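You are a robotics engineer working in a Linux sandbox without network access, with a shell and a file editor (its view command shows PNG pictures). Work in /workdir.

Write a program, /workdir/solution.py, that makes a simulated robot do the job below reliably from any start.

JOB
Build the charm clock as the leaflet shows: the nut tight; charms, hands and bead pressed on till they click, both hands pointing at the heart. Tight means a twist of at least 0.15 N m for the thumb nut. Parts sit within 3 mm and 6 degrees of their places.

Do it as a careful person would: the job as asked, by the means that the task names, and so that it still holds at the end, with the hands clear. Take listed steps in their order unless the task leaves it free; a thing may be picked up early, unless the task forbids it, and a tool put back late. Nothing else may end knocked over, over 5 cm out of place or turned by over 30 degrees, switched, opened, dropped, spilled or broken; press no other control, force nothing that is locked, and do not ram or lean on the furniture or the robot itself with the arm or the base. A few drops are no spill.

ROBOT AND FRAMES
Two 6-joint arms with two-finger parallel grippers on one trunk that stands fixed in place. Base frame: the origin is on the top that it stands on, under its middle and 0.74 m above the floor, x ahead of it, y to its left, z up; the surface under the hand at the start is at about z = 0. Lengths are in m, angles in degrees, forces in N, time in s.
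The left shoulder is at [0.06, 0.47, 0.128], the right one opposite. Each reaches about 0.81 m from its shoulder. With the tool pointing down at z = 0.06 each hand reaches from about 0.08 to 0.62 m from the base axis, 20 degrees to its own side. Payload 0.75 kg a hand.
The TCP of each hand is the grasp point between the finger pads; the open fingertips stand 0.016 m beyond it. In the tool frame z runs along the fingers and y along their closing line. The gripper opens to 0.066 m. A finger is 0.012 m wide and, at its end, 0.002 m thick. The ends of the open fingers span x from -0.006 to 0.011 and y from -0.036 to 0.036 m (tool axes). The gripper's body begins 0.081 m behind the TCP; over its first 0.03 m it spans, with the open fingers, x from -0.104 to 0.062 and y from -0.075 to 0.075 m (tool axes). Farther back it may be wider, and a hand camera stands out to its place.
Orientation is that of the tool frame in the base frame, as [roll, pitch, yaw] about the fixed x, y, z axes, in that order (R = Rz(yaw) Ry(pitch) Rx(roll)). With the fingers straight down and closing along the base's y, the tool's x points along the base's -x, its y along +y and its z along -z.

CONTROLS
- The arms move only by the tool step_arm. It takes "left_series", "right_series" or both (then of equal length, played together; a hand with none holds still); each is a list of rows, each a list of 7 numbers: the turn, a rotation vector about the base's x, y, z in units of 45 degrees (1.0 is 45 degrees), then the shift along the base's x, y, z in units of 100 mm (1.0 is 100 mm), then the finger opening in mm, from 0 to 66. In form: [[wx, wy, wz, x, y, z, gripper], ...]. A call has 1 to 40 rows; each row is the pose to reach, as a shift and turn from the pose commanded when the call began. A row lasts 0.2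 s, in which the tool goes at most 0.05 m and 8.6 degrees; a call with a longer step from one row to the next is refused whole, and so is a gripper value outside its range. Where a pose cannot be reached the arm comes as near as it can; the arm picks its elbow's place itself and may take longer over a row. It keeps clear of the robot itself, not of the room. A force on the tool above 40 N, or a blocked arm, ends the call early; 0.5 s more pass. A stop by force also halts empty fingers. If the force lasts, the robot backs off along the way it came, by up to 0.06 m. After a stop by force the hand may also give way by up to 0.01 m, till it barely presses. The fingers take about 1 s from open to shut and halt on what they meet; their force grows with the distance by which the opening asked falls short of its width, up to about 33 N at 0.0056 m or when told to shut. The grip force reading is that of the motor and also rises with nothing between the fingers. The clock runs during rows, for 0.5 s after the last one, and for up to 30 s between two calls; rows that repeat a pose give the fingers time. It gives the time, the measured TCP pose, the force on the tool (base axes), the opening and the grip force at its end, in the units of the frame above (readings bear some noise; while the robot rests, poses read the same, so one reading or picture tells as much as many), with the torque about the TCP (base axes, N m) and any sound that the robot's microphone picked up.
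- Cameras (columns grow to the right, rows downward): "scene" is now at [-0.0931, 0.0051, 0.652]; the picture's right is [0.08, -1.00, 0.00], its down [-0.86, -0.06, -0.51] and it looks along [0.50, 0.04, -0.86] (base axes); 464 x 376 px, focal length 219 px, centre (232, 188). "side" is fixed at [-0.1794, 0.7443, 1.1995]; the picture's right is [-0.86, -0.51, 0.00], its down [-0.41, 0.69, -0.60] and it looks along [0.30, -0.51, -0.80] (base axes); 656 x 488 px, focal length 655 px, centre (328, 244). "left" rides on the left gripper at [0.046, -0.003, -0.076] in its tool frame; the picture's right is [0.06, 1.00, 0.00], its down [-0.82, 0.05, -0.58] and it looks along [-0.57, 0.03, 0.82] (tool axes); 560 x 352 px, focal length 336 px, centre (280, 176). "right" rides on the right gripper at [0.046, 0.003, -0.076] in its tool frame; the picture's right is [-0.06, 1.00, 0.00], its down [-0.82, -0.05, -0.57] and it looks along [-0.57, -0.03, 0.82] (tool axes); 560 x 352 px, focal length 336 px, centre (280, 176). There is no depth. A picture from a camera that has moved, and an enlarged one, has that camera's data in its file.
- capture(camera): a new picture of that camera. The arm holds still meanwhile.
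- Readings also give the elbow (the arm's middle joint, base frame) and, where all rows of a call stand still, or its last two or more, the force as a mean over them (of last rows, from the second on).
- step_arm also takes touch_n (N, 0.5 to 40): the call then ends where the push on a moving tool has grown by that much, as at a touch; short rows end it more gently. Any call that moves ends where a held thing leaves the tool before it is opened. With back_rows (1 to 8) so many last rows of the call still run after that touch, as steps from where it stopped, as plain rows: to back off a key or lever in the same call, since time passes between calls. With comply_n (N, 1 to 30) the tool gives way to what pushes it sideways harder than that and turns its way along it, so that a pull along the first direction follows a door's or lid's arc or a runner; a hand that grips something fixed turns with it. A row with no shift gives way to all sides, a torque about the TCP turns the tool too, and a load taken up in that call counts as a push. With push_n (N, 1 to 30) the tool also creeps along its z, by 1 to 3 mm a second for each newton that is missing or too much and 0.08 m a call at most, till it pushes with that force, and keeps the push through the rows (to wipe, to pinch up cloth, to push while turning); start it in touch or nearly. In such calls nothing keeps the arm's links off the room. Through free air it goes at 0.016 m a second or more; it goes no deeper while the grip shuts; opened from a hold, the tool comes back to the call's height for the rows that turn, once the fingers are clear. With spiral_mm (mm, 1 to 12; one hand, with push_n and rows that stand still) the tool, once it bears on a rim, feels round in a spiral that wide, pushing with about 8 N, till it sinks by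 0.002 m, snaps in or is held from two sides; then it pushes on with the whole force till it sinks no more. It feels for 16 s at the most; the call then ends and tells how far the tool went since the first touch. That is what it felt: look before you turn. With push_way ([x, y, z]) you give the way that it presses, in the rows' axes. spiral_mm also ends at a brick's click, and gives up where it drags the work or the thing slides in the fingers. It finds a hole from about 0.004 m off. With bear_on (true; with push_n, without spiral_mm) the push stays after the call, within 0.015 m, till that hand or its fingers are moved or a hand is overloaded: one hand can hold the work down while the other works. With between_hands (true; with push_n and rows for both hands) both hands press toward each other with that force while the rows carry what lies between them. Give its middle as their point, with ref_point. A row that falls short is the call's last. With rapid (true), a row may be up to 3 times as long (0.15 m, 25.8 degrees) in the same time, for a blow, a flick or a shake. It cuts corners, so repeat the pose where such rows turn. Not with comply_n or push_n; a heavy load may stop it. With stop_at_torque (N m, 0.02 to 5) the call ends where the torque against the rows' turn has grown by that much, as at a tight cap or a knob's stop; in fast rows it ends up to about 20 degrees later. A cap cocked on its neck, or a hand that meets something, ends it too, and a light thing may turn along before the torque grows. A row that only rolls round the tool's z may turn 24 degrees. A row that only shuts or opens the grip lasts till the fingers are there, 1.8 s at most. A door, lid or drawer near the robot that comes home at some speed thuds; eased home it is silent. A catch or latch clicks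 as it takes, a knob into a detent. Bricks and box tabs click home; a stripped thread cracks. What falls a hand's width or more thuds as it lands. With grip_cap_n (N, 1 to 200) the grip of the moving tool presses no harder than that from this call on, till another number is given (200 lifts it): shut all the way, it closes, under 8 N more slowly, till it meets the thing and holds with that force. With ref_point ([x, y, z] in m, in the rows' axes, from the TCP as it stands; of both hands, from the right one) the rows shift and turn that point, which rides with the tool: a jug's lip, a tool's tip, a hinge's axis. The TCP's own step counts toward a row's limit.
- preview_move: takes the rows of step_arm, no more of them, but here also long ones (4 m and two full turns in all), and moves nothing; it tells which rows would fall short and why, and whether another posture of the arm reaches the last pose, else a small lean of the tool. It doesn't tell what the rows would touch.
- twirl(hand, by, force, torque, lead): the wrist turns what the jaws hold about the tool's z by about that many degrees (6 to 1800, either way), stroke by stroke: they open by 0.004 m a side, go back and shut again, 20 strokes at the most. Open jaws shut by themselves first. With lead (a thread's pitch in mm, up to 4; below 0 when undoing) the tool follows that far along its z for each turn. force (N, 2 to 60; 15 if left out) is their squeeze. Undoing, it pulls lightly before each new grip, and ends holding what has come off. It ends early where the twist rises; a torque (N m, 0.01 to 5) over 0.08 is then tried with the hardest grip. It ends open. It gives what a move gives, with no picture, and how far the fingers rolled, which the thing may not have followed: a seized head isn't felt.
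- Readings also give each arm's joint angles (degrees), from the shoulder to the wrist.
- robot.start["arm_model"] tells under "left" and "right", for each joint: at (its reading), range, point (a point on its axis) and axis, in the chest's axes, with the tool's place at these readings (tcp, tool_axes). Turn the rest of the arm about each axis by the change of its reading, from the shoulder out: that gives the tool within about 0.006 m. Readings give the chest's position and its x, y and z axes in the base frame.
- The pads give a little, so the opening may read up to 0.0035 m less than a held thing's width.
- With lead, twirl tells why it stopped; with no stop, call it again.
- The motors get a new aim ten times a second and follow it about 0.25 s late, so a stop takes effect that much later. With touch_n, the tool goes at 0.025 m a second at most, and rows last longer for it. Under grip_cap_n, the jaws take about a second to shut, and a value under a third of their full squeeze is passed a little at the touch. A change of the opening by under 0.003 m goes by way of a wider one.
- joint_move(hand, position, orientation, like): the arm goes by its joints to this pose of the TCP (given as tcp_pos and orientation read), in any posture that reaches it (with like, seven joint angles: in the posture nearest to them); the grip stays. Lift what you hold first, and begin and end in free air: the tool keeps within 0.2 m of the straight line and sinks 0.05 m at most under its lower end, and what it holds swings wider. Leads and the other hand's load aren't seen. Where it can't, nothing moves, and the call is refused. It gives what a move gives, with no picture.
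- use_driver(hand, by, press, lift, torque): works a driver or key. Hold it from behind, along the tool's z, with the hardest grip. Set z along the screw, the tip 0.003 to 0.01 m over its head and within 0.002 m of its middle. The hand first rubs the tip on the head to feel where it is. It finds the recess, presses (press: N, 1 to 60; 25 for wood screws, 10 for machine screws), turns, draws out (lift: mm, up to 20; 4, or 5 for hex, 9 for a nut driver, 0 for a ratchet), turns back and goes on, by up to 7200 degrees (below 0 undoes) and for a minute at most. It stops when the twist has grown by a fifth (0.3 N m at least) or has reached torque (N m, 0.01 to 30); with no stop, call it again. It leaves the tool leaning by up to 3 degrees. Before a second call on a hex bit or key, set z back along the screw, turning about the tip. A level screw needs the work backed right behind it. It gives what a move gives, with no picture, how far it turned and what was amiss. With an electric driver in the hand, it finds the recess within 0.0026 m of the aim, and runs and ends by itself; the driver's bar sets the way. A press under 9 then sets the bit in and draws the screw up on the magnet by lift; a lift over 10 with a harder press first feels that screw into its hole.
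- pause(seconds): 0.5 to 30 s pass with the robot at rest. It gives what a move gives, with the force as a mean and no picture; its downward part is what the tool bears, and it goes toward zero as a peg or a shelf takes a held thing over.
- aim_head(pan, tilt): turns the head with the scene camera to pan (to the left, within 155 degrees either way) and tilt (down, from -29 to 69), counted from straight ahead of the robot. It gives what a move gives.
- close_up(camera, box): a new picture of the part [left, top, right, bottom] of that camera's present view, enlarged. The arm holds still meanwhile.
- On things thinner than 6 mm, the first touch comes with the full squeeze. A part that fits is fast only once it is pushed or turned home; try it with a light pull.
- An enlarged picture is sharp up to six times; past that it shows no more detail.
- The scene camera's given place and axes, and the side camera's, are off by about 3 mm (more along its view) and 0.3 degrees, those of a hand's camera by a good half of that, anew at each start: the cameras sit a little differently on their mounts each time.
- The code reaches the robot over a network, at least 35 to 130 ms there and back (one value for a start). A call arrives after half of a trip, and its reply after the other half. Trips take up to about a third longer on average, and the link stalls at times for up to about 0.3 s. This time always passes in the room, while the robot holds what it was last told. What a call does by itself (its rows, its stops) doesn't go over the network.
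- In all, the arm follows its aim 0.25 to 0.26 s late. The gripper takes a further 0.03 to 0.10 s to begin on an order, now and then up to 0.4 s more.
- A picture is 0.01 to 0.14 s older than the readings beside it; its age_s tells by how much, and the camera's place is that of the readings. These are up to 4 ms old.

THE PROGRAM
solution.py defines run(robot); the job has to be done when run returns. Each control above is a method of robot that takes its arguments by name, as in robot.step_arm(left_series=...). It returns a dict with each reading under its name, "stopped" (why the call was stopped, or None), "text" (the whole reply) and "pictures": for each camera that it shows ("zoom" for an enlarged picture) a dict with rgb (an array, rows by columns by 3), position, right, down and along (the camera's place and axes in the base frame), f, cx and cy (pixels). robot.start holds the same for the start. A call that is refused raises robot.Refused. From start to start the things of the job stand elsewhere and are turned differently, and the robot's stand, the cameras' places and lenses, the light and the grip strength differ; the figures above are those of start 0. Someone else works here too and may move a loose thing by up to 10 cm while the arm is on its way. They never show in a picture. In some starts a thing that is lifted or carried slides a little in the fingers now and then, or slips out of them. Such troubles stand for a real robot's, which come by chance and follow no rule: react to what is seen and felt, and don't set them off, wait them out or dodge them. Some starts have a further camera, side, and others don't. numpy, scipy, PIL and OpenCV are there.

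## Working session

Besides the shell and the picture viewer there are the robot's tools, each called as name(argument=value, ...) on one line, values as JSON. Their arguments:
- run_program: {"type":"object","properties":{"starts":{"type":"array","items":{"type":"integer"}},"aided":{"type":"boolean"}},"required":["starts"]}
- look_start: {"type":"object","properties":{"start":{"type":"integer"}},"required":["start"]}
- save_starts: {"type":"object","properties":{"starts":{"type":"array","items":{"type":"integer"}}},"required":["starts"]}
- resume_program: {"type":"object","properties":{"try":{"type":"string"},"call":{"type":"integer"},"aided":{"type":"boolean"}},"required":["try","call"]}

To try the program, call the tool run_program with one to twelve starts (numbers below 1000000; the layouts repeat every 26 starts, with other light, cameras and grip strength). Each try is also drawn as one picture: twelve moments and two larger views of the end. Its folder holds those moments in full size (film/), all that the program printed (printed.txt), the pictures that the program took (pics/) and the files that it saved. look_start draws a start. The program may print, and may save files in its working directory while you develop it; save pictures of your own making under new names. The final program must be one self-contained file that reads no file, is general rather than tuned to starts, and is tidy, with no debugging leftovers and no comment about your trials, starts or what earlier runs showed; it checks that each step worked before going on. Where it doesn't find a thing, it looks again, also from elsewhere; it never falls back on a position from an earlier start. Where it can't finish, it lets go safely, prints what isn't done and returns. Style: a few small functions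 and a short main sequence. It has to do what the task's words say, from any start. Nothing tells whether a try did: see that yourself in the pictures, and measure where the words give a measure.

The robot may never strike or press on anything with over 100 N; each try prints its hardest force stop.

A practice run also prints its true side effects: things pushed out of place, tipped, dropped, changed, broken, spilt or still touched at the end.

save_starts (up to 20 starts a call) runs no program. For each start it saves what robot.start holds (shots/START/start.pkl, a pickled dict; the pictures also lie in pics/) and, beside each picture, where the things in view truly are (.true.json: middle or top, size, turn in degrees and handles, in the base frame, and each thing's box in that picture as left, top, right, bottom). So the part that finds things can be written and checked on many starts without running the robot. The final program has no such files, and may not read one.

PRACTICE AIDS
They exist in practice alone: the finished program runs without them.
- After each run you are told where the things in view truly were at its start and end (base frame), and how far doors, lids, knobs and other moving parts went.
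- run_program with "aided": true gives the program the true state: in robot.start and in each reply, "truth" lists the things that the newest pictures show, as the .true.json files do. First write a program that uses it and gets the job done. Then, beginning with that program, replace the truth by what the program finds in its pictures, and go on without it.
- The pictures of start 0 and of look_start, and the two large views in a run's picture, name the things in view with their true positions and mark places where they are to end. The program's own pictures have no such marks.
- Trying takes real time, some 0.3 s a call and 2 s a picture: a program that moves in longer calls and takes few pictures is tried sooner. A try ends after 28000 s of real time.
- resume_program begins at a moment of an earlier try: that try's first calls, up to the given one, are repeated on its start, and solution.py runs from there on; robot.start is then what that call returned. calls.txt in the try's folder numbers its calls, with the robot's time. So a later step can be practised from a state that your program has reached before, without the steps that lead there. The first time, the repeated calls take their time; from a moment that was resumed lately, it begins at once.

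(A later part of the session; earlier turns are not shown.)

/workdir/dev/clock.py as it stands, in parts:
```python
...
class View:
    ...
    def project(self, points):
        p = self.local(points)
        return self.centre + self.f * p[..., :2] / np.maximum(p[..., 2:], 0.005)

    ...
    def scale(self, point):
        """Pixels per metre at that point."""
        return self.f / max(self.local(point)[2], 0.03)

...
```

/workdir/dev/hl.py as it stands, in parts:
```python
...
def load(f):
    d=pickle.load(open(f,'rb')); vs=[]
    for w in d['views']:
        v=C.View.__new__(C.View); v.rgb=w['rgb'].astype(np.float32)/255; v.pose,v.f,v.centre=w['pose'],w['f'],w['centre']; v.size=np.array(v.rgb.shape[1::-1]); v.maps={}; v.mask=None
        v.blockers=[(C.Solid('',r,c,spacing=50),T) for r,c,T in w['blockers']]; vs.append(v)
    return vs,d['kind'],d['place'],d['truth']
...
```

```bash
cd /workdir && cat src/h_steps.py
```

```text
# ---------------------------------------------------------------- taking and putting

def sight(view, kind, T, reach, depth=3 * MM):
    """The pose of a part that lies still within reach of T, and about that depth above or below it."""
    model, period = MODELS[kind], LOOKS[kind][3]
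    if kind == "dial":
        T, _ = max((slide(view, model, nudged(T, degrees=a * UP), reach) for a in (-6, -3, 0, 3, 6)), key=lambda f: f[1])
        T, share = fit([view], model, T, 0.005, [0.02, 0.02, 0.02, 5, 5, 5])
    else:
        yaws = range(0, period if period and reach > 0.01 and tilt_of(T) < 45 else 1, 12)
        slack = [0.01, 0.01, depth, 1, 1, 10 if period or tilt_of(T) > 45 else 0.01]
        starts = sorted((slide(view, model, T @ level(0, 0, 0, wrap(a, period or 1)), reach) for a in yaws), key=lambda f: -f[1])
        starts = [pose(S[:3, :3], view.on_level(view.project(S[:3, 3]), T[2, 3])) for S, _ in starts[:3]]
        T, share = max((fit([view], model, S, 0.003, slack) for S in starts), key=lambda f: f[1])
        share *= resemblance(view, kind, T, strict=False) > (0.5 if reach > 0.01 else 0.25)
    if share < 0.55:
        raise Trouble(f"the {kind} is not where it was")
    return T


def get_around(arm, plan, T):
    """Lowers the open fingers around the part at T, correcting by the camera. Gives the part's pose."""
    arm.settle(arm.above(T @ plan.grip, 0.015 if tilt_of(T) < 45 else 0.02), within=2 * MM, above=5 * MM, below=8 * MM, tries=2)
    depth = 3 * MM
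    for attempt in range(6):
        ground = min(carry(arm.tool, finger.rings[1])[:, 2].min() for finger in fingers(arm.width)) - lowest(plan.kind, T)[2]
        if arm.push > 4.5 and 0 < ground < 10 * MM and plan.kind != "dial":
            T, depth = nudged(T, ground * UP), 0.1 * MM
        T = sight(arm.look(), plan.kind, T, 0.005, depth)
        shift, turned = gap(T @ plan.grip, arm.tool)
        front, side, _ = np.abs(shift * [1, 1, 0] @ arm.tool[:3, :3]) / MM
        if front < 1.5 + attempt / 4 and side < 2 and -shift[2] / MM < 1.5 + attempt / 2 and norm(turned) < 4 and arm.push < 8:
            return T
        if arm.push > 4.5:
            arm.rise(0.018)
        arm.settle(T @ plan.grip)
    raise Trouble(f"the fingers did not get around the {plan.kind}")


def viewpoint(arm, grasp):
    """The pose from which the hand camera shows a part before it is gripped."""
    return nudged(arm.above(grasp, 0.036), 0.006 * grasp[:3, 0] * [1, 1, 0] * (arm.distance(grasp) > 0.15))


def pick_up(bench, plan):
    """Takes the part as planned; or, if it lies turned another way, notes that and leaves it. Tells which."""
    arm, kind, grasp = plan.arm, plan.kind, plan.part @ plan.grip
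    bench.use(arm)
    bench.travel(arm, viewpoint(arm, grasp), opening=plan.width + 14 * MM)
    T = sight(arm.look(), kind, plan.part, 0.025)
    if norm(gap(T, plan.part)[1]) > 15:
        plan.part[:] = moved_like(plan.part, T)
        return False
    T = get_around(arm, plan, T)
    held = inv(arm.tool) @ T
    arm.grip(0)
    if not -5 * MM < arm.width - plan.width < 2 * MM:
        raise Trouble(f"the {kind} is not between the fingers")
    arm.load = plan
    arm.held = arm.taken = nudged(held, (0, inv(plan.grip)[1, 3] - held[1, 3], 0))
    bench.loose[kind] = [T for T in bench.loose[kind] if T is not plan.part]
    return True


def see_held(arm, view):
    """Finds where the part now sits between the fingers."""
    kind, taken = arm.load.kind, arm.tool @ arm.taken
    if arm.width < 8 * MM:
        raise Trouble(f"the {kind} slipped out")
    model, spin = MODELS[kind], bool(LOOKS[kind][3])
    found = [fit([view], model, arm.tool @ arm.held, 0.0015, [0.002, 0.002, 0.0005, 0.7, 0.7, 0.01 + 5 * spin], taken)]
    if found[0][1] < 0.7:
        pads = arm.tool @ level(3 * MM, 0, 12.6 * MM)
        starts = [slide(view, model, pads @ pose(turn([0, pivot, 0])) @ inv(pads) @ taken @ level(0, 0, 0, yaw), 0.006)
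                  for pivot in range(-80, 81, 20) for yaw in (0, -18, 18, 36, -36)[:1 + 4 * spin]]
        found += [fit([view], model, T, 0.002, [0.003, 0.003, 0.003, 8, 8, 0.01 + 8 * spin])
                  for T, _ in sorted(starts, key=lambda f: -f[1])[:5]]
        found += [fit([view], model, slide(view, model, taken, 0.006)[0], 0.002, [0.003, 0.003, 0.001, 0.7, 0.7, 0.01 + 8 * spin])]
    T, share = max(found, key=lambda f: f[1] - min(tilt_of(inv(taken) @ f[0]) / 50, 0.25))
    if share > 0.5:
        arm.held = inv(arm.tool) @ T
    if share <= 0.5 or norm(gap(T, taken)[1]) > 15:
        raise Trouble(f"the {kind} has turned between the fingers")
    view.blockers += [(solid, T) for solid in model]
    view.mask = None


def lower(arm, T, force):
    """Lowers the held part toward T until it clicks or bears with that force."""
    for _ in range(25):
        shift, turned = gap(arm.holding_at(T), arm.tool)
        step = np.r_[shift[:2] * 0.6 * (arm.push < 6), -3.5 * MM]
        if not arm.move(nudged(arm.tool, step)) or arm.push > force or shift[2] > 4 * MM:
            return


def line_up(bench, arm, place):
    """Takes the held part to just above the tip of its peg or of the spindle."""
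    tip = 6 * MM if norm(place[:2, 3]) > 0.01 else 74 * MM - place[2, 3]
    bench.travel(arm, arm.holding_at(bench.clock @ place, max(tip + 0.03, 0.05)))
    view, clicks = arm.look(), bench.link.clicks
    see_held(arm, view)
    bench.see_clock(arm, view, 0.012)
    for attempt in range(4):
        arm.settle(arm.holding_at(bench.clock @ place, tip + 5 * MM), above=3 * MM, below=4 * MM)
        if bench.link.clicks != clicks:
            return
        view = arm.look()
        see_held(arm, view)
        bench.follow_clock(view)
        shift, turned = gap(bench.clock @ place, arm.tool @ arm.held)
        if -shift[2] < tip + 11 * MM and norm(shift[:2]) < 1.8 * MM and norm(turned) < 3:
            return


def toppled(kind, T):
    """Where a part comes to lie that is let go at T."""
    pivot = level(*lowest(kind, T))
    return T if tilt_of(T) > 80 else pivot @ pose(turn(righting(T))) @ inv(pivot) @ T


def set_down(bench, arm, T):
    kind = arm.load.kind
    bench.travel(arm, arm.holding_at(T, 0.02))
    lower(arm, T, 5)
    bench.loose.setdefault(kind, []).append(toppled(kind, moved_like(T, arm.tool @ arm.held)))
    arm.let_go(14 * MM)


def reachable(bench, arm, T, room):
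    """Whether the arm gets down to T, with that much room toward the robot's own body."""
    body = min((arm.shoulder, np.zeros(3)), key=lambda point: norm(point[:2] - T[:2, 3]))
    inward = (body - T[:3, 3]) * [1, 1, 0]
    return arm.can_reach(*bench.route(arm, viewpoint(arm, T)), nudged(T, room * (inward / norm(inward) - 0.5 * UP)))


def all_plans(bench, kind, parts, goal):
    obstacles = bench.obstacles()
    return sorted((plan for part in parts for arm in bench.arms for plan in plans(arm, kind, part, goal, obstacles, bench.leaflet)
                   if plan.cost < HOPELESS), key=lambda plan: plan.cost)


def first_feasible(bench, candidates, room):
    known = {}
    for plan in candidates:
        arm, ends = plan.arm, (plan.part @ plan.grip, plan.goal @ level(0, 0, 0, plan.spin) @ plan.grip)
        keys = [(arm.side, *T.round(4).flat) for T in ends]
        for key, T in zip(keys, ends):
            if key not in known and all(known.get(other, True) for other in keys):
                bench.park(*(other for other in bench.arms if other is not arm))
                known[key] = reachable(bench, arm, T, room)
        if all(known.get(key) for key in keys):
            return plan


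def relay_plan(bench, kind, goal, room):
    """The first leg of a way by a free spot, where the part is gripped anew. Its cost is that of both legs."""
    part = min(bench.loose[kind], key=lambda T: norm(T[:2, 3] - goal[:2, 3]))
    spot, candidates = bench.free_spots(kind, [bench.nearest_arm(T) for T in (part, goal)], goal)[0], []
    for yaw in range(0, LOOKS[kind][3] or 1, 45):
        stop = spot @ level(0, 0, 0, yaw)
        for onward in all_plans(bench, kind, [stop], goal)[:1]:
            candidates += [replace(plan, cost=plan.cost + onward.cost + DETOUR) for plan in all_plans(bench, kind, [part], stop)]
    return first_feasible(bench, sorted(candidates, key=lambda plan: plan.cost), room)


def best_plan(bench, kind, goal):
    for room in (10 * MM, 2 * MM):
        found = [first_feasible(bench, all_plans(bench, kind, bench.loose[kind], goal), room)]
        if kind != "dial" and (found[0] is None or found[0].cost > 2 * DETOUR):
            found.append(relay_plan(bench, kind, goal, room))
        if any(found):
            return min(filter(None, found), key=lambda plan: plan.cost)
    raise Trouble(f"the {kind} is out of reach")


def inspect(bench, kind, T):
    """Looks from two sides how a part lies."""
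    arm, place = bench.nearest_arm(T), place_of(kind, T)
    bench.use(arm)
    aside = 45 if arm.distance(T) > 0.25 else 135
    views = [bench.hover(arm, place[:3, 3], place[2, 3] + 0.055, way * aside) for way in (1, -1)]
    near = [P for P in round_patches(views[0], kind, place[2, 3], 5) if norm(gap(P, place)[0]) < 0.03]
    T, score = max((how_it_lies(views, kind, P) for P in [place, *near[:2]]), key=lambda f: f[1])
    if score < 0.55:
        raise Trouble(f"the {kind} is not where it was")
    return nudged(T, (place[2, 3] - lowest(kind, T)[2]) * UP)


def tipping_plans(bench, arm, kind, part):
    """Ways of taking a tumbled part to a free spot: tipped there toward upright, or else laid to suit that."""
    pitch = 90 if tilt_of(part) < 135 else ON_HEAD[kind]
    tilt, tipped = (-25, 25) if pitch == 90 else (-38, 68 if "hand" in kind else 92)
    edges = [edge for edge in EDGES[kind] if pitch > 90 or part[2, :2] @ polar(1, edge) < -0.98]
    edges = [0] if pitch > 90 and "hand" in kind else edges
    obstacles, points = bench.obstacles(but=part), gripper_points(0.04)

    def cost(T):
        body = carry(T, points[points[:, 2] < -0.04])
        low = body[body[:, 2] < 0.05]
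        return awkwardness(arm, T, points, obstacles, bench.leaflet) + (len(low) and bench.clutter(low) / 2 + abs(np.cos(np.radians(arm.roll(T)))))

    ways = [(0, edge, tumbled_grip(kind, pitch, edge, 0, tilt), tipped) for edge in edges]
    ways += [(3 * DETOUR, edge, tumbled_grip(kind, pitch, edge, heading, slant), pitch)
             for edge in edges for heading in (0, 180) for slant in (0, 20, -20)]
    ways = sorted(((extra + cost(part @ grip), edge, grip, then) for extra, edge, grip, then in ways), key=lambda way: way[0])
    spots = bench.free_spots(kind, [arm], part)[:30:2]
    for taking, edge, grip, then in ways[:4]:
        for place in (spot @ level(0, 0, 0, yaw) for spot in spots for yaw in ALL_ROUND if taking < HOPELESS):
            goal = lying(kind, place, then, edge)
            onward = (then == pitch) * cost(goal @ tumbled_grip(kind, pitch, edge, 0, tilt))
            turning = abs(arm.roll(goal @ grip) - arm.roll(part @ grip)) / 200
            yield Plan(taking + cost(goal @ grip) + onward + turning, arm, kind, part, goal, grip, 0)


def set_upright(bench, kind, part):
    """Tips a part that lies on its head onto its edge, and one on its edge onto its foot."""
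    for _ in range(7):
        part[:] = inspect(bench, kind, part)
        if tilt_of(part) < 45:
            part[:] = level(*part[:3, 3], yaw_of(part))
            return
        candidates = [plan for arm in bench.arms for plan in tipping_plans(bench, arm, kind, part) if plan.cost < HOPELESS]
        plan = first_feasible(bench, sorted(candidates, key=lambda plan: plan.cost), 5 * MM)
        if plan is None:
            raise Trouble(f"the tumbled {kind} is out of reach")
        if pick_up(bench, plan):
            set_down(bench, plan.arm, plan.goal)
            part = bench.loose[kind][-1]
    raise Trouble(f"the {kind} could not be set upright")


def fetch(bench, kind, goal):
    """Picks up a part of that kind, with a grip that also suits its goal. Gives the arm."""
    if not bench.loose.get(kind):
        bench.survey(kind)
    if kind in bench.tumbled:
        for part in list(bench.loose[kind]):
            set_upright(bench, kind, part)
        bench.tumbled.remove(kind)
    for _ in range(5):
        plan = best_plan(bench, kind, goal)
        if pick_up(bench, plan):
            if plan.goal is goal:
                return plan.arm
            set_down(bench, plan.arm, plan.goal @ level(0, 0, 0, plan.spin))
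    raise Trouble(f"no good grip on the {kind} was found")


# ---------------------------------------------------------------- the steps

def watch_dial(bench, arm):
    """Finds where the dial sits between the fingers, by the head camera."""
    body = prism("", box(-104, 66, -78, 78), [(-200, 1), (-60, 1)], spacing=50)
    T = arm.tool @ arm.held
    view = bench.head.look(T[:3, 3], 0.3, [(solid, arm.tool) for solid in (body, *fingers(arm.width))])
    arm.held = inv(arm.tool) @ sight(view, "dial", T, 0.015)


def pin_shows(bench, dial):
    """Whether the case's pin stands in the dial's notch."""
    pin, *beside = (carry(dial, np.c_[polar(np.arange(93, 98) * MM, a), np.full(5, 7 * MM)]) for a in (0, 6, -6))
    view = bench.head.look(pin[2], 0.1)
    return min(contrast(view, "brass", pin, side).mean() for side in beside) > 0.2


def seat_dial(bench, step):
    bench.loose = {"dial": [bench.find_big("dial", 0.004)]}
    origin, seat = bench.loose["dial"][0], bench.clock @ step.place
    arm = fetch(bench, "dial", seat)
    bench.travel(arm, arm.holding_at(seat, 0.075))
    for height, within in ((0.057, 3 * MM), (0.056, 1.0 * MM), (0.014, 1.5 * MM)):
        for attempt in range(4):
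            watch_dial(bench, arm)
            shift, turned = gap(seat, arm.tool @ arm.held)
            if norm(shift[:2]) < within and norm(turned) < 0.8 and -shift[2] < height + 4 * MM:
                break
            arm.settle(arm.holding_at(seat, height), within=0.7 * MM, above=2 * MM, slant=0.5)
    lower(arm, seat, 10)
    arm.unload()
    nearest = bench.nearest_arm(seat)
    if nearest.distance(seat) > 0.56:
        toward = (nearest.shoulder - seat[:3, 3]) * [1, 1, 0] / nearest.distance(seat)
        arm.move(nudged(arm.tool, toward * min(nearest.distance(seat) - 0.55, 0.04)), step=0.008)
    arm.let_go()
    bench.park()
    dial = bench.find_big("dial", 0.024)
    bench.clock = level(*dial[:2, 3], 0, yaw_of(dial))
    if not pin_shows(bench, dial):
        bench.loose = {"dial": [dial]}
        set_down(bench, fetch(bench, "dial", origin), origin)
        raise Trouble("the notch missed the pin")


def start_nut(bench, step):
    arm = fetch(bench, step.kind, bench.clock @ step.place)
    place = step.place @ level(0, 0, 0, arm.load.spin)
    line_up(bench, arm, place)
    lower(arm, bench.clock @ place, 7)
    if gap(bench.clock @ place, arm.tool @ arm.held)[0][2] < -14 * MM:
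        raise Trouble("the nut did not go down the spindle")
    arm.let_go()
    bench.nut_started = True


def round_nut(bench, arm):
    """Sets the open fingers round the nut, on its axis and clear of the dial's boss, with the wrist wound back."""
    low, high = 42.5 * MM, max(51.5 - bench.strokes, 47) * MM
    arm.twirl(arm.roll(arm.tool) - 162)
    for attempt in range(8):
        bench.see_clock(arm, arm.look(), 0.01)
        goal = pose(pointing(arm.azimuth(arm.tool) + 162), carry(bench.clock, (high + 15.6 * MM) * UP)) @ level(-MM, 0)
        shift, turned = gap(goal, arm.tool)
        if norm(shift[:2]) < (2 + attempt / 5) * MM and 0 < shift[2] < high - low and norm(turned[:2]) < 1.5:
            return
        arm.settle(nudged(goal, -2 * MM * UP), within=1.5 * MM, above=2 * MM, below=high - low - 2 * MM, slant=1.0)
    raise Trouble("the fingers did not get round the nut")


def bear_down(arm):
    """Presses the clock to the table, so that it does not turn along. Tells how far the command sank."""
    for depth in (6, 9, 12, 15):
        arm.move(nudged(arm.tool, -(6 if depth == 6 else 3) * MM * UP))
        if arm.push > 9:
            break
    return depth * MM


def stroke(arm):
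    """Turns the gripped nut as far as the wrist goes or the nut lets it, and opens. Tells the twist that it took."""
    depth, twist = bear_down(arm), 0.0
    if not arm.twirl(324, stop_at_torque=0.1):
        depth = bear_down(arm)
        for _ in range(5):
            if twist < 0.32 and arm.roll(arm.tool) > -166:
                arm.twirl(5)
                twist = max(twist, arm.twist)
    arm.move(nudged(arm.tool, 6 * MM * UP))
    arm.move(nudged(arm.tool, (depth - 3 * MM) * UP), opening=0.046)
    return twist


def fasten_nut(bench, step):
    """Runs the nut down its thread, stroke by stroke, until the twist is well over 0.15 N m."""
    if not bench.nut_started:
        start_nut(bench, step)
    arm = min(bench.arms, key=lambda arm: max(arm.distance(bench.clock), 0.53) + 0.001 * (arm.tool[2, 3] > 0.2))
    bench.use(arm)
    above = nudged(bench.clock @ pose(pointing(0)), 0.095 * UP)
    bench.travel(arm, pose(pointing(arm.azimuth(above) + arm.roll(arm.tool)), above[:3, 3]), opening=0.046)
    for _ in range(12):
        round_nut(bench, arm)
        arm.grip(0)
        bench.strokes += 1
        if not 0.018 < arm.width < 0.026:
            raise Trouble("the nut is not between the fingers")
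        if stroke(arm) >= 0.24:
            return arm.rise(0.04)
    raise Trouble("the nut did not get tight")


def check_aim(bench, arm, step):
    """Looks whether a hand that has clicked on points at the heart. If not, it is eased off again."""
    model = MODELS[step.kind]
    arm.release()
    view = arm.look()
    view.blockers += [(solid, arm.tool @ arm.held) for solid in model]
    bench.see_clock(arm, view, 0.008)
    view, place = arm.look(), bench.clock @ step.place
    T, _ = max((slide(view, model, place @ level(0, 0, 0, a), 0.001) for a in range(-20, 21, 4)), key=lambda f: f[1])
    T, share = fit([view], model, T, 0.002, [0.001, 0.001, 0.0002, 0.1, 0.1, 5])
    off = yaw_of(inv(place) @ T)
    if abs(off) > 5 and share > 0.6:
        arm.grip(0)
        for _ in range(5):
            if not arm.move(place @ level(0, 0, 0, -9 * np.sign(off)) @ inv(place) @ arm.tool):
                break
        raise Trouble(f"the {step.kind} was {off:.0f} degrees off the heart")


def press_fit(bench, step):
    """Presses a charm, a hand or the bead on until it clicks."""
    arm, clicks = fetch(bench, step.kind, bench.clock @ step.place), bench.link.clicks
    place = step.place @ level(0, 0, 0, arm.load.spin)
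    for _ in range(3):
        line_up(bench, arm, place)
        if bench.link.clicks == clicks:
            lower(arm, bench.clock @ place, 7)
        if bench.link.clicks == clicks:
            arm.feel_in()
        if bench.link.clicks > clicks:
            break
        arm.unload()
    else:
        raise Trouble(f"the {step.name} did not click")
    if arm.push < 7:
        arm.move(nudged(arm.tool, -3.5 * MM * UP))
    if "hand" in step.kind:
        check_aim(bench, arm, step)
    spare = room(carry(arm.tool, gripper_points(arm.width)), bench.obstacles(), bench.leaflet)
    arm.let_go(np.clip(2 * spare - 6 * MM, 7 * MM, 14 * MM))
    if bench.link.clicks <= clicks:
        raise Trouble(f"the {step.name} popped off again")
```

```bash
cd /workdir && cat use.sh dev/t8.py dev/drop.py dev/hl.py dev/g.sh dev/full.py; ls dev runs | head -150
```

```text
#!/bin/bash
echo "import sys; sys.path.insert(0,'/workdir/dev')" > /workdir/solution.py; cat /workdir/dev/$1.py >> /workdir/solution.py; date
from drop import *
@guarded
def run(robot):
    C.STEPS[2:14]=[]
    dropper({'nut':[90,70],'hour hand':[90,80],'minute hand':[90,80],'bead':[90,70]},int(abs(robot.start['left_tcp_pos'][0])*1e4))
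    C.run(robot)
from rig import *
import rig
def dropper(todo,seed=0):
    rng=np.random.default_rng(seed); fetch=C.fetch; tilts=C.TILTS
    def f(b,kind,goal):
        if not todo.get(kind): return fetch(b,kind,goal)
        t=todo[kind].pop(0)
        if not b.loose.get(kind): b.survey(kind)
        if kind in b.tumbled:
            for part in list(b.loose[kind]): C.set_upright(b,kind,part)
            b.tumbled.remove(kind)
        arm=b.nearest_arm(b.loose[kind][0]); spot=b.free_spots(kind,[arm],b.loose[kind][0])[0]
        C.TILTS=(-32,)
        try: arm=fetch(b,kind,spot)
        finally: C.TILTS=tilts
        az=C.bearing(spot[:3,3]-arm.shoulder); pts=C.gripper_points(0.04); opts=[]
        for h in (90,-90,60,-60,120,-120):
            T=C.pose(C.pointing(az+h,t),spot[:3,3]); T[2,3]=max(0.03-C.carry(T,pts)[:,2].min(),0.03+C.OVERHANG.get(kind,0))
            opts.append((C.awkwardness(arm,T,pts,b.obstacles(),b.leaflet)+rng.random(),T))
        for c,T in sorted(opts,key=lambda o:o[0]):
            if arm.can_reach(*b.route(arm,T)): break
        b.travel(arm,T); say('DROP',kind,t,P(arm.tool@arm.held)); arm.release(0.02); arm.rise(0.06)
        raise C.Trouble('dropped on purpose')
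    C.fetch=f
import sys; sys.path.insert(0,'/workdir')
from dev.an2 import *
def load(f):
    d=pickle.load(open(f,'rb')); vs=[]
    for w in d['views']:
        v=C.View.__new__(C.View); v.rgb=w['rgb'].astype(np.float32)/255; v.pose,v.f,v.centre=w['pose'],w['f'],w['centre']; v.size=np.array(v.rgb.shape[1::-1]); v.maps={}; v.mask=None
        v.blockers=[(C.Solid('',r,c,spacing=50),T) for r,c,T in w['blockers']]; vs.append(v)
    return vs,d['kind'],d['place'],d['truth']
def detail(f):
    vs,kind,place,tr=load(f); print(f[-24:],kind)
    stances=[(0,0),(C.ON_HEAD[kind],0),*((90,e) for e in C.EDGES[kind] if e<=C.LOOKS[kind][3])]
    G=[C.identify(vs[0],kind,place,0.008,*s)[0] for s in stances]
    G+=[C.nudged(T,2*(C.middle(kind,T)-T[:3,3]),180*C.UP) for T in G[2:]]
    for T in G:
        o=[]
        for v in vs:
            T,sh=C.fit([v],C.MODELS[kind],C.slide(v,C.MODELS[kind],T,0.008)[0],0.002,[0.02,0.02,0.004,1,1,20])
            eye=C.carry(C.inv(T),v.pose[:3,3])
            o.append(f'sh{sh:.2f} res{C.resemblance(v,kind,T):.2f} dark{C.hole_darkness(v,kind,T):.2f} face{eye[2]/np.linalg.norm(eye):.2f} z{C.lowest(kind,T)[2]*1000:.0f}')
        print(f'  t{C.tilt_of(T):.0f} ax{C.bearing(T[:2,2]):.0f}',' | '.join(o))
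if __name__=='__main__':
    for a in sys.argv[1:]:
        r,n=a.split(':'); detail(sorted(glob.glob(f'/workdir/runs/{r}/hl/{int(n):04d}_*'))[-1])
#!/bin/bash
# g.sh RUN [first last] : tumbling-related lines
awk -F'[\\[|]' -v a=${2:-0} -v b=${3:-99999} '$2>=a && $2<=b' /workdir/runs/$1/out.txt | grep -E "${PAT:-DROP|INSPECT|SET_DOWN|PICK.*t(9|1[0-9][0-9]|8)[0-9.]+ head|!! (press_fit|fasten|seat|take)|EVENT|Error|TILTED}" | cut -c1-150
from rig import *
@guarded
def run(robot):
    C.run(robot)
dev:
__pycache__
an.py
an2.py
base.py
build.py
calib.py
clock.py
drop.py
e1.py
e10.py
e11.py
e2.py
e3.py
e4.py
e5.py
e6.py
e7.py
e8.py
e9.py
ed.py
final.py
full.py
g.sh
hl.py
layout.py
pops.py
pops2.py
rig.py
show.py
sum.py
t1.py
t2.py
t3.py
t4.py
t5.py
t6.py
t7.py
t8.py
top.py
tr.py

runs:
002_start1
004_start0
005_start0
006_start0
007_start0
008_start0
009_start0
010_start0
011_start0
012_start0
013_start0
014_start0
015_start0
016_start27
016_start33
016_start44
017_start53
017_start54
017_start55
017_start57
017_start60
017_start61
017_start64
017_start66
017_start72
017_start75
018_start0
018_start55
019_start0
020_start0
021_start0
022_start55
023_start1
024_start55
025_start55
026_start55
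027_start104
027_start112
027_start122
027_start55
028_start130
028_start131
028_start133
028_start135
028_start136
028_start140
029_start1
030_start1
031_start133
032_start133
032_start136
032_start140
033_start133
033_start136
033_start140
034_start104
034_start55
035_start104
035_start133
036_start157
036_start158
036_start160
036_start163
036_start164
036_start165
036_start169
036_start172
036_start174
036_start175
036_start178
036_start180
037_start157
038_start157
039_start210
040_start0
041_start0
041_start3
041_start8
```

```bash
cd /workdir && cat dev/rig.py dev/show.py dev/an2.py dev/ed.py
```

```text
"""dev harness: logging, overlays, checkpoints"""
import sys,pickle,os,time,traceback,functools
import numpy as np, cv2
import clock as C
from base import Log
from an import overlay
np.set_printoptions(precision=1, suppress=True, linewidth=200, floatmode='fixed')
R=None; T0=time.time(); fits=[]; OUT=None
def say(*a): print(f'[{R.n}|{R.last["t"]:.0f}s]',*a,file=OUT)
def P(T): return f'{T[:3,3]*1000} y{C.yaw_of(T):.1f} t{C.tilt_of(T):.1f}'
def flush():
    global fits
    if fits:
        v=fits[-1][0]; last={}
        for w,S,T,sh,n,pose in fits:
            if w is v: last[S[0].colour+str(len(S)>3)]=(S,v.pose@np.linalg.inv(pose)@T,sh,n)
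        keep=v.blockers,v.mask; v.blockers=[b for b in v.blockers][:4]; v.mask=None
        im=overlay(v,[(S,T,(255,0,0) if len(S)>3 else (0,255,0)) for S,T,sh,n in last.values()],k=1.5)
        v.blockers,v.mask=keep
        cv2.putText(im,f'{fits[-1][4]} '+' '.join(f'{x[2]:.2f}' for x in last.values()),(4,20),0,0.7,(255,0,255),2)
        os.makedirs('ov',exist_ok=True); cv2.imwrite(f'ov/{fits[-1][4]:04d}.jpg',im[...,::-1])
    fits=[]
def hook(obj,name,after=None,before=None):
    f=getattr(obj,name)
    @functools.wraps(f)
    def g(*a,**k):
        if before: before(*a,**k)
        try: r=f(*a,**k)
        except C.Trouble as e:
            say('!!',name,e); raise
        if after: after(r,*a,**k)
        return r
    setattr(obj,name,g)
def setup(robot):
    global R,OUT
    R=Log(robot); OUT=open('out.txt','w',buffering=1)
    def onfit(r,views,S,*a,**k):
        if fits and fits[-1][0] is not views[0]: flush()
        if R.log and R.log[-1][1] in('capture','close_up'): fits.append((views[0],S,r[0],r[1],R.n,views[0].pose.copy()))
    hook(C,'fit',onfit)
    st={}
    def bmove(arm,*g,**k): st['a']=arm.tool
    def onmove(r,arm,*g,**k):
        n=arm.link.now; s,t=C.gap(g[-1],st['a']); s2,t2=C.gap(arm.tool,st['a'])
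        ex=' '.join(str(n.get(k)) for k in ('heard','stopped',arm.side+' hand out of reach, approached as far as the arm can') if n.get(k))
        say(f'   {arm.side[0]} cmd{s*1000}{np.linalg.norm(t):.0f}° got{s2*1000} z{arm.tool[2,3]*1000:.1f} F{np.array(n[arm.side+"_wrist_force"])} Tz{arm.twist:.2f} w{arm.width*1000:.1f}',ex)
    hook(C.Arm,'move',onmove,bmove)
    hook(C.Arm,'twirl',lambda r,arm,a,**k:say(f'   twirl {a:.0f} roll {arm.roll(arm.tool):.1f} z{arm.tool[2,3]*1000:.1f} Fz{arm.push:.1f} Tz{arm.twist:.2f} w{arm.width*1000:.1f}','' if r else 'STOP',arm.link.now.get('heard') or ''))
    hook(C.Arm,'can_reach',lambda r,arm,*g:r or say('  preview',arm.side,g[-1][:3,3]*1000,f"{C.heading_of(g[-1]):.0f}",R.log[-1][3]['text'][25:110]))
    hook(C,'sight',lambda r,v,kind,T,*a:say(' sight',kind,P(r),'d',C.gap(r,T)[0]*1000,f'share {fits[-1][3]:.2f}' if fits else ''))
    def bh(arm,*a): st['h']=arm.held
    hook(C,'see_held',lambda r,arm,v:say(' held',arm.load.kind,arm.held[:3,3]*1000,'d',C.gap(arm.held,st['h'])[0]*1000,C.gap(arm.held,st['h'])[1],f'share {fits[-1][3]:.2f}' if fits else '','SLID'*int(np.linalg.norm(C.gap(arm.held,st['h'])[0])>0.0025 or np.linalg.norm(C.gap(arm.held,st['h'])[1])>6)),bh)
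    def bc(b,*a,**k): st['c']=b.clock
    hook(C.Bench,'see_clock',lambda r,b,arm,*a,**k:say(' clock',P(b.clock),'d',C.gap(b.clock,st['c'])[0]*1000,'lean',arm.lean,f'share {fits[-1][3]:.2f}' if fits else ''),bc)
    hook(C.Bench,'follow_clock',lambda r,b,*a,**k:say(' follow',P(b.clock),'d',C.gap(b.clock,st['c'])[0]*1000,f'share {fits[-1][3]:.2f}' if fits else ''),bc)
    hook(C.Bench,'find_clock',lambda r,b:say('find_clock',P(b.clock),'leaflet',None if b.leaflet is None else P(b.leaflet)))
    hook(C.Bench,'survey',lambda r,b,*a,**k:say('survey',{k:[(T[:2,3]*1000).round().astype(int).tolist() for T in v] for k,v in b.loose.items()}))
    hook(C.Arm,'find_fingers',lambda r,a:say('mount',a.side,a.mount_error*1000,f'share {fits[-1][3]:.2f}'))
    hook(C,'pick_up',None,lambda b,p:say(f'PICK {p.kind} {p.arm.side} cost {p.cost:.1f} at {P(p.part)} heading {C.heading_of(p.part@p.grip):.0f} tilt {np.degrees(np.arcsin(p.grip[2,0])):.0f} spin {p.spin}'))
    def bl(arm,T,*a,**k): say(' lower from',C.gap(arm.holding_at(T),arm.tool)[0]*1000,C.gap(arm.holding_at(T),arm.tool)[1])
    hook(C,'lower',lambda r,arm,T,*a,**k:say(' lowered to',C.gap(arm.holding_at(T),arm.tool)[0]*1000,C.gap(arm.holding_at(T),arm.tool)[1],f'F{arm.push:.0f}'),bl)
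    hook(C,'set_down',None,lambda b,arm,T:say('SET_DOWN',arm.load.kind,P(T)))
    hook(C,'pin_shows',lambda r,b,T:say('pin_shows',r,P(T)))
    hook(C,'stroke',lambda r,arm:say(f'stroke twist {r:.2f}'))
    hook(C,'take_stock',None,lambda b,*a:say('TAKE_STOCK clicks',b.link.clicks,'done',len(b.done)))
    def pre(b,step): say('STEP',step.name,f'real {time.time()-T0:.0f}s'); checkpoint(b,f'c{R.n}',quiet=True)
    for n in ('seat_dial','fasten_nut','press_fit'): hook(C,n,lambda r,b,step:say('DONE',step.name),pre)
    hook(C.Link,'call',lambda r,l,c,**k:(r.get('stopped') or r.get('heard') not in(None,'snap')) and c=='step_arm' and 'spiral_mm' not in k and 'torque grew' not in str(r.get('stopped')) and say('EVENT',r.get('heard'),r.get('stopped')))
    seen=set()
    def tr(r,l,c,**k):
        for t in r.get('truth') or []:
            key=(t['name'],*np.round(np.array(t['centre'])*100),t['tilt']//10)
            if c=='close_up' and t['tilt']>12 and key not in seen and not any(a.load for a in st['b'].arms): seen.add(key); say('TILTED',t['name'],t['centre'],t['tilt'])
    hook(C.Link,'call',tr)
    hook(C.Bench,'park',None,lambda b,*a:st.__setitem__('b',b))
    def dump(view,model,near,reach):
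        os.makedirs('mc',exist_ok=True)
        pickle.dump(dict(rgb=(view.rgb*255).round().astype(np.uint8),pose=view.pose,f=view.f,centre=view.centre,blockers=[(s.rings,s.convex,T) for s,T in view.blockers],done=[C.STEPS.index(s) for s in st['b'].done],near=near,reach=reach),open(f'mc/{R.n:04d}.pkl','wb'))
    hook(C,'match_clock',lambda r,*a:r[1]<0.85 and (say(f' match {r[1]:.2f}'),dump(*a)))
    return R
def checkpoint(b,name,quiet=False):
    r=b.link.robot; b.link.robot=None; keep=b.link.now,b.done
    b.link.now={k:v for k,v in b.link.now.items() if k!='pictures'}; b.done=[C.STEPS.index(s) for s in b.done]
    views=[v for v in (b.table,getattr(b.head,'whole',None),*(getattr(a,'seen',None) for a in b.arms)) if v is not None]
    store=[(v,v.rgb,v.maps,v.mask) for v in views]
    for v in views: v.maps={}; v.mask=None; v.rgb=v.rgb.astype(np.float16) if v is b.table else None
    os.makedirs('ck',exist_ok=True); pickle.dump(b,open(f'ck/{name}.pkl','wb')); b.link.robot=r; b.link.now,b.done=keep
    for v,*x in store[::-1]: v.rgb,v.maps,v.mask=x
    if not quiet: say('CHECKPOINT',name,'call',R.n,f'real {time.time()-T0:.0f}s')
def restore(path):
    b=pickle.load(open(path,'rb')); b.link.robot=R; b.done=[C.STEPS[i] for i in b.done]
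    if b.table is not None: b.table.rgb=b.table.rgb.astype(np.float32)
    b.link.call('pause',seconds=0.5); return b
def truth(cam,*names,near=None):
    for t in R.capture(camera=cam).get('truth',[]):
        if t['name'] in names or near is not None and np.linalg.norm(np.array(t['centre'][:2])-near[:2])<0.015: say('  TRUTH',t['name'],np.array(t['centre'])*1000,t['yaw'],t['tilt'])
def guarded(f):
    def run(robot):
        setup(robot)
        try: f(R)
        except Exception: traceback.print_exc(file=OUT); traceback.print_exc(limit=-2,file=sys.stdout)
        flush(); R.save(); say(f'END real {time.time()-T0:.0f}s')
    return run
_setup=setup
def setup(robot):
    r=_setup(robot)
    hook(C.Arm,'feel_in',lambda r,arm:say('SPIRAL',arm.link.now.get('heard'),str(arm.link.now.get('stopped'))[30:90]))
    def rel(r,arm,*a): say(' release',f'roll {arm.roll(arm.tool):.1f}')
    hook(C.Arm,'release',rel)
    def aimed(r,b,arm,step):
        v,S,T=fits[-1][:3]; say('AIMED',step.kind,f'{C.yaw_of(C.inv(b.clock)@T):.1f} share {fits[-1][3]:.2f}')
    hook(C,'check_aim',aimed)
    def insp(r,b,kind,T):
        ts=[t for t in R.log[-1][3].get('truth') or [] if np.linalg.norm(np.array(t['centre'][:2])-r[:2,3])<0.035]
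        say('INSPECT',kind,P(r),[(t['name'],t['yaw'],t['tilt']) for t in ts])
    hook(C,'inspect',insp)
    def hil(r,views,kind,place):
        if len(views)<2: return
        os.makedirs('hl',exist_ok=True); say(f' lies {r[1]:.2f}',P(r[0]))
        pickle.dump(dict(kind=kind,place=place,truth=R.log[-1][3].get('truth'),views=[dict(rgb=(v.rgb*255).round().astype(np.uint8),pose=v.pose,f=v.f,centre=v.centre,blockers=[(s.rings,s.convex,T) for s,T in v.blockers]) for v in views]),open(f'hl/{R.n:04d}_{len(os.listdir("hl"))}.pkl','wb'))
    hook(C,'how_it_lies',hil)
    hook(C,'look_in_place',lambda r,b,step:step.kind!='dial' and (b.nut_started if step.kind=='nut' else len(b.loose.get(step.kind,[]))==1) and say('INPLACE?',step.name))
    return r
import sys; sys.path.insert(0,'/workdir')
from dev.an2 import *
# show.py cols size RUN:call[:x,y,z[:mm]] ...
cols,size=int(sys.argv[1]),int(sys.argv[2]); ims=[]; cache={}
for a in sys.argv[3:]:
    r,n,*rest=a.split(':'); P=cache.setdefault(r,None) or pics('/workdir/runs/'+r); cache[r]=P
    n=max(k for k in P if k<=int(n)); im=cv2.imread(P[n][0]['file'])
    if rest:
        v=view(P,n); p=np.array([float(x) for x in rest[0].split(',')])/1000; u=v.project(p); h=(float(rest[1]) if len(rest)>1 else 40)/1000*v.scale(p)
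        k=size/(2*h); im=cv2.warpAffine(im,np.array([[k,0,size/2-k*u[0]],[0,k,size/2-k*u[1]]]),(size,size),flags=cv2.INTER_CUBIC)
    else: im=cv2.resize(im,(size,size*im.shape[0]//im.shape[1]),interpolation=cv2.INTER_AREA); im=cv2.copyMakeBorder(im,0,max(0,int(size*0.82)-im.shape[0]),0,0,0)[:int(size*0.82)]
    cv2.putText(im,f'{r[-3:]}:{n}',(3,14),0,0.5,(255,0,255),1); ims.append(im)
H=max(i.shape[0] for i in ims); ims=[cv2.copyMakeBorder(i,0,H-i.shape[0],0,0,0) for i in ims]
ims+=[0*ims[0]]*(-len(ims)%cols)
cv2.imwrite('/workdir/m.png',np.vstack([np.hstack(ims[i:i+cols]) for i in range(0,len(ims),cols)]))
import sys,json,glob,pickle,re
sys.path.insert(0,'/workdir/dev')
import numpy as np, cv2, clock as C
np.set_printoptions(precision=2, suppress=True, linewidth=200)
def pics(d):
    """call number -> picture dict"""
    log=pickle.load(open(d+'/log.pkl','rb')); files=sorted(glob.glob(d+'/pics/*.json'),key=lambda f:int(re.match(r'\d+',f.split('/')[-1]).group()))
    files=[f for f in files if 'true' not in f]; meta=[(f,json.load(open(f))) for f in files]
    out={}; k=0
    for n,name,kw,e,last in log:
        if name in('capture','close_up'):
            p=dict(list(e['pictures'].values())[0])
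            for j in range(k,len(meta)):
                if np.allclose(meta[j][1]['position'],p['position'],atol=2e-4) and abs(meta[j][1]['f']-p['f'])<0.6 and abs(meta[j][1]['cx']-p['cx'])<0.6 and abs(meta[j][1]['cy']-p['cy'])<0.6:
                    p['file']=meta[j][0][:-5]+'.png'; k=j+1; break
            out[n]=(p,last,kw)
    return out
def view(P,n):
    p=dict(P[n][0]); p['rgb']=cv2.imread(p['file'])[...,::-1]; return C.View(p)
def sub(p,a,b,n=1):
    p='/workdir/'+p; s=open(p).read(); assert a in s,(p,a); assert n==0 or s.count(a)==n,(p,a,s.count(a)); open(p,'w').write(s.replace(a,b))
def span(p,a,b,new):
    p='/workdir/'+p; s=open(p).read(); i=s.index(a); j=s.index(b,i) if b else len(s); open(p,'w').write(s[:i]+new+s[j:])
```

```bash
cd /workdir && for r in 040_start0 041_start0 041_start3 041_start8; do echo == $r; PAT="INSPECT|DROP" dev/g.sh $r | cut -c1-140; done
```

```text
== 040_start0
[90|87s] INSPECT nut [106.8 135.8   0.0] y21.6 t0.2 [('thumb nut', 129.0, 0)]
[245|266s] DROP heart 90 [ 195.9 -203.3   99.5] y-144.3 t123.4
[290|295s] INSPECT heart [ 181.8 -142.2    8.5] y-153.4 t92.5 [('heart charm', 23.0, 90)]
[323|345s] INSPECT heart [ 175.2 -245.5    0.0] y-133.8 t0.2 [('heart charm', 138.0, 0)]
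[363|397s] DROP star 90 [ 386.9 -211.2   95.6] y-179.4 t122.0
[383|423s] INSPECT star [ 334.4 -353.3   12.1] y-120.7 t179.1 [('star charm', -174.0, 180)]
[408|462s] INSPECT star [ 194.3 -118.3   12.1] y-89.8 t90.2 [('star charm', -88.0, 90)]
[436|500s] INSPECT star [ 150.9 -194.5    0.1] y52.1 t0.3 [('star charm', -109.0, 0)]
[440|509s] INSPECT star [ 361.3 -325.1    0.1] y22.4 t0.5 [('star charm', 6.0, 0)]
[444|518s] INSPECT star [ 232.1 -247.5    0.1] y57.6 t0.5 [('star charm', 113.0, 0)]
[461|546s] DROP star 60 [ 405.4 -285.0   45.9] y-151.0 t91.8
[480|570s] INSPECT star [ 385.9 -245.3    0.1] y-8.1 t0.3 [('star charm', 119.0, 0)]
[484|578s] INSPECT star [ 361.6 -325.0    0.1] y22.3 t0.5 [('star charm', 6.0, 0)]
[488|588s] INSPECT star [ 232.1 -247.7    0.1] y57.8 t0.6 [('star charm', 113.0, 0)]
[581|689s] DROP blue flower 90 [ 155.9 -147.0   97.4] y-144.6 t121.9
[600|714s] INSPECT blue flower [ 341.0 -185.4    0.2] y32.0 t1.0 [('flower charm', -57.0, 0)]
[604|724s] INSPECT blue flower [ 281.9 -251.2    0.2] y-4.1 t0.8 [('flower charm', -21.0, 0)]
[608|733s] INSPECT blue flower [ 244.5 -166.2   12.0] y-168.7 t179.9 [('flower charm', 66.0, 180)]
[633|773s] INSPECT blue flower [ 393.3 -322.8   13.0] y-2.8 t90.6 [('flower charm', 0.0, 90)]
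[657|808s] INSPECT blue flower [ 189.9 -221.2    0.1] y29.9 t0.5 [('flower charm', 13.0, 0)]
[661|817s] INSPECT blue flower [ 461.5 -341.6    0.3] y56.3 t1.2 [('flower charm', -176.0, 0)]
[879|1039s] DROP hour hand 90 [207.6 187.1 100.1] y176.9 t122.4
== 041_start0
[94|82s] DROP nut 90 [195.2 179.8  97.3] y-86.8 t122.5
[113|104s] INSPECT nut [171.9 161.0   0.2] y-40.8 t1.1 [('thumb nut', 144.0, 180)]
[130|129s] DROP nut 70 [234.3 191.5  62.2] y118.1 t103.5
== 041_start3
[92|78s] DROP nut 90 [240.1 233.7  96.6] y-145.0 t124.4
[111|105s] INSPECT nut [128.1 221.6  11.6] y-62.6 t88.3 [('thumb nut', 17.0, 90)]
[138|143s] INSPECT nut [277.5 290.0   0.3] y61.0 t1.3 [('thumb nut', -175.0, 0)]
[154|164s] DROP nut 70 [347.1 344.1  63.2] y176.7 t102.8
[173|188s] INSPECT nut [356.0 352.0   0.2] y-7.2 t1.1 [('thumb nut', -23.0, 0)]
[329|373s] DROP hour hand 90 [396.5  60.0  86.7] y65.8 t121.5
[348|411s] INSPECT hour hand [370.0  -0.8  10.1] y-139.2 t171.2 [('hour hand', -50.0, 171)]
[382|457s] INSPECT hour hand [375.9 345.2  10.1] y-93.2 t171.0 [('hour hand', -4.0, 171)]
[409|503s] INSPECT hour hand [443.5 363.2  -0.0] y62.1 t2.0 [('hour hand', -30.0, 0)]
[425|526s] DROP hour hand 80 [382.1 346.0  80.0] y-111.5 t111.8
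[444|564s] INSPECT hour hand [365.2 290.8  -0.1] y-127.3 t1.3 [('hour hand', 142.0, 0)]
[494|617s] DROP minute hand 90 [163.2 205.5  97.6] y19.1 t122.1
[512|642s] INSPECT minute hand [117.3 185.0   9.6] y14.3 t175.4 []
[535|682s] INSPECT minute hand [445.4 304.3   0.0] y-92.1 t0.7 []
[558|706s] DROP minute hand 80 [403.5 380.2  98.2] y151.9 t111.4
[576|730s] INSPECT minute hand [412.5 429.4  11.0] y124.0 t172.7 []
[615|789s] INSPECT minute hand [427.9 296.7   9.8] y-33.4 t174.2 []
[641|818s] INSPECT minute hand [228.6 247.7   9.8] y0.7 t173.7 []
[679|880s] INSPECT minute hand [431.2 368.8   8.2] y-144.4 t91.3 []
[703|917s] INSPECT minute hand [141.4 200.3   0.8] y168.0 t1.9 []
[782|1031s] DROP bead 90 [ 395.3 -106.0   98.9] y79.7 t121.0
[800|1051s] INSPECT bead [ 303.6 -251.1    8.0] y148.0 t88.5 [('star charm', 166.0, 0)]
[832|1099s] INSPECT bead [ 456.0 -360.5   12.0] y-82.3 t180.0 []
[861|1142s] INSPECT bead [ 455.7 -360.4   12.0] y-161.0 t179.6 []
[901|1192s] INSPECT bead [ 455.5 -360.1   12.0] y178.8 t179.6 []
[930|1243s] INSPECT bead [ 455.5 -360.1   12.0] y-156.2 t179.8 []
[972|1293s] INSPECT bead [ 455.0 -360.4   12.0] y179.0 t179.9 []
[1014|1341s] INSPECT bead [ 455.4 -360.1   12.0] y177.7 t179.9 []
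[1043|1381s] INSPECT bead [ 455.5 -360.5   12.0] y143.9 t179.6 []
[1073|1424s] INSPECT bead [ 456.1 -360.5   12.0] y175.6 t179.9 []
[1115|1480s] INSPECT bead [ 307.1 -173.6    8.1] y127.6 t90.7 []
[1144|1526s] INSPECT bead [ 341.8 -345.2   12.1] y-177.4 t179.1 []
[1173|1572s] INSPECT bead [ 234.5 -201.2   12.1] y178.7 t179.5 [('flower charm', 55.0, 0)]
[1198|1608s] INSPECT bead [ 236.5 -199.8   12.1] y173.5 t179.3 [('flower charm', 55.0, 0)]
== 041_start8
[96|87s] INSPECT nut [203.6  59.8   0.3] y27.7 t1.3 [('thumb nut', -160.0, 0)]
[127|120s] INSPECT nut [203.0  59.3   0.0] y-14.4 t0.2 [('thumb nut', -160.0, 0)]
[283|305s] DROP hour hand 90 [157.0 170.5  95.6] y-160.8 t122.3
[302|340s] INSPECT hour hand [221.1 168.5  10.0] y-174.6 t172.2 [('hour hand', -88.0, 171)]
[328|378s] INSPECT hour hand [429.4 372.4  10.1] y-92.8 t171.7 [('hour hand', -7.0, 171)]
[368|457s] INSPECT hour hand [209.1  92.1  -0.1] y-58.1 t1.8 [('hour hand', -154.0, 0)]
[425|517s] DROP minute hand 90 [342.4 356.9  99.8] y71.0 t122.2
[443|544s] INSPECT minute hand [408.3 394.4   8.0] y88.1 t89.4 []
[479|590s] INSPECT minute hand [435.6 389.8  -0.1] y68.7 t0.9 []
[534|648s] DROP bead 90 [ 395.3 -178.5   91.4] y72.9 t121.6
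[551|668s] INSPECT bead [ 312.9 -161.1    0.3] y-32.1 t2.5 [('flower charm', 90.0, 0)]
[579|697s] INSPECT bead [ 319.6 -160.5    0.2] y24.3 t1.7 []
[604|720s] INSPECT bead [ 320.5 -161.0    0.2] y-10.5 t1.7 []
[629|743s] INSPECT bead [ 313.0 -167.6    8.2] y-75.4 t91.2 []
[654|774s] INSPECT bead [ 314.2 -160.5    0.3] y-14.8 t2.0 []
[678|799s] INSPECT bead [ 312.9 -167.6    8.1] y-65.6 t90.8 []
[716|843s] INSPECT bead [ 245.6 -218.1   12.1] y-59.7 t179.5 []
[741|884s] INSPECT bead [198.5 -87.3   8.1] y178.9 t90.5 []
[772|927s] INSPECT bead [ 175.0 -138.3   12.1] y173.4 t179.3 []
[810|977s] INSPECT bead [161.0 -64.0   8.1] y153.3 t90.9 []
[832|1016s] INSPECT bead [172.2   9.8  12.0] y176.8 t179.8 []
[868|1068s] INSPECT bead [224.6 139.7   8.1] y-168.3 t90.7 []
[897|1103s] INSPECT bead [228.1 129.9   0.3] y49.5 t1.9 []
[926|1130s] INSPECT bead [229.9 135.3   0.3] y-7.5 t2.3 []
[956|1157s] INSPECT bead [226.9 126.4   0.4] y-61.5 t3.0 []
```

```bash
cd /workdir && cat > /tmp/bv.py <<'E'
import sys; sys.path.insert(0,'/workdir')
from dev.hl import *
ims=[]
for a in sys.argv[1:]:
    r,n=a.split(':'); vs,kind,place,tr=load(sorted(glob.glob(f'/workdir/runs/{r}/hl/{int(n):04d}_*'))[-1])
    for v in vs:
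        p=place[:3,3]+[0,0,0.006]; u=v.project(p); h=0.02*v.scale(p); size=200;k=size/(2*h)
        im=cv2.warpAffine((v.rgb[...,::-1]*255).astype(np.uint8),np.array([[k,0,size/2-k*u[0]],[0,k,size/2-k*u[1]]]),(size,size),flags=cv2.INTER_CUBIC)
        cv2.putText(im,f'{r[-1]}:{n} {v.scale(p)/1000:.1f}',(3,14),0,0.5,(255,0,255),1); ims.append(im)
ims+=[0*ims[0]]*(-len(ims)%6)
cv2.imwrite('/workdir/m.png',np.vstack([np.hstack(ims[i:i+6]) for i in range(0,len(ims),6)]))
E
python3 /tmp/bv.py 041_start3:{800,832,861,1115,1144,1173} 041_start8:{551,579,629,716,741,772,810,832,897}
```

```text
(no output)
```

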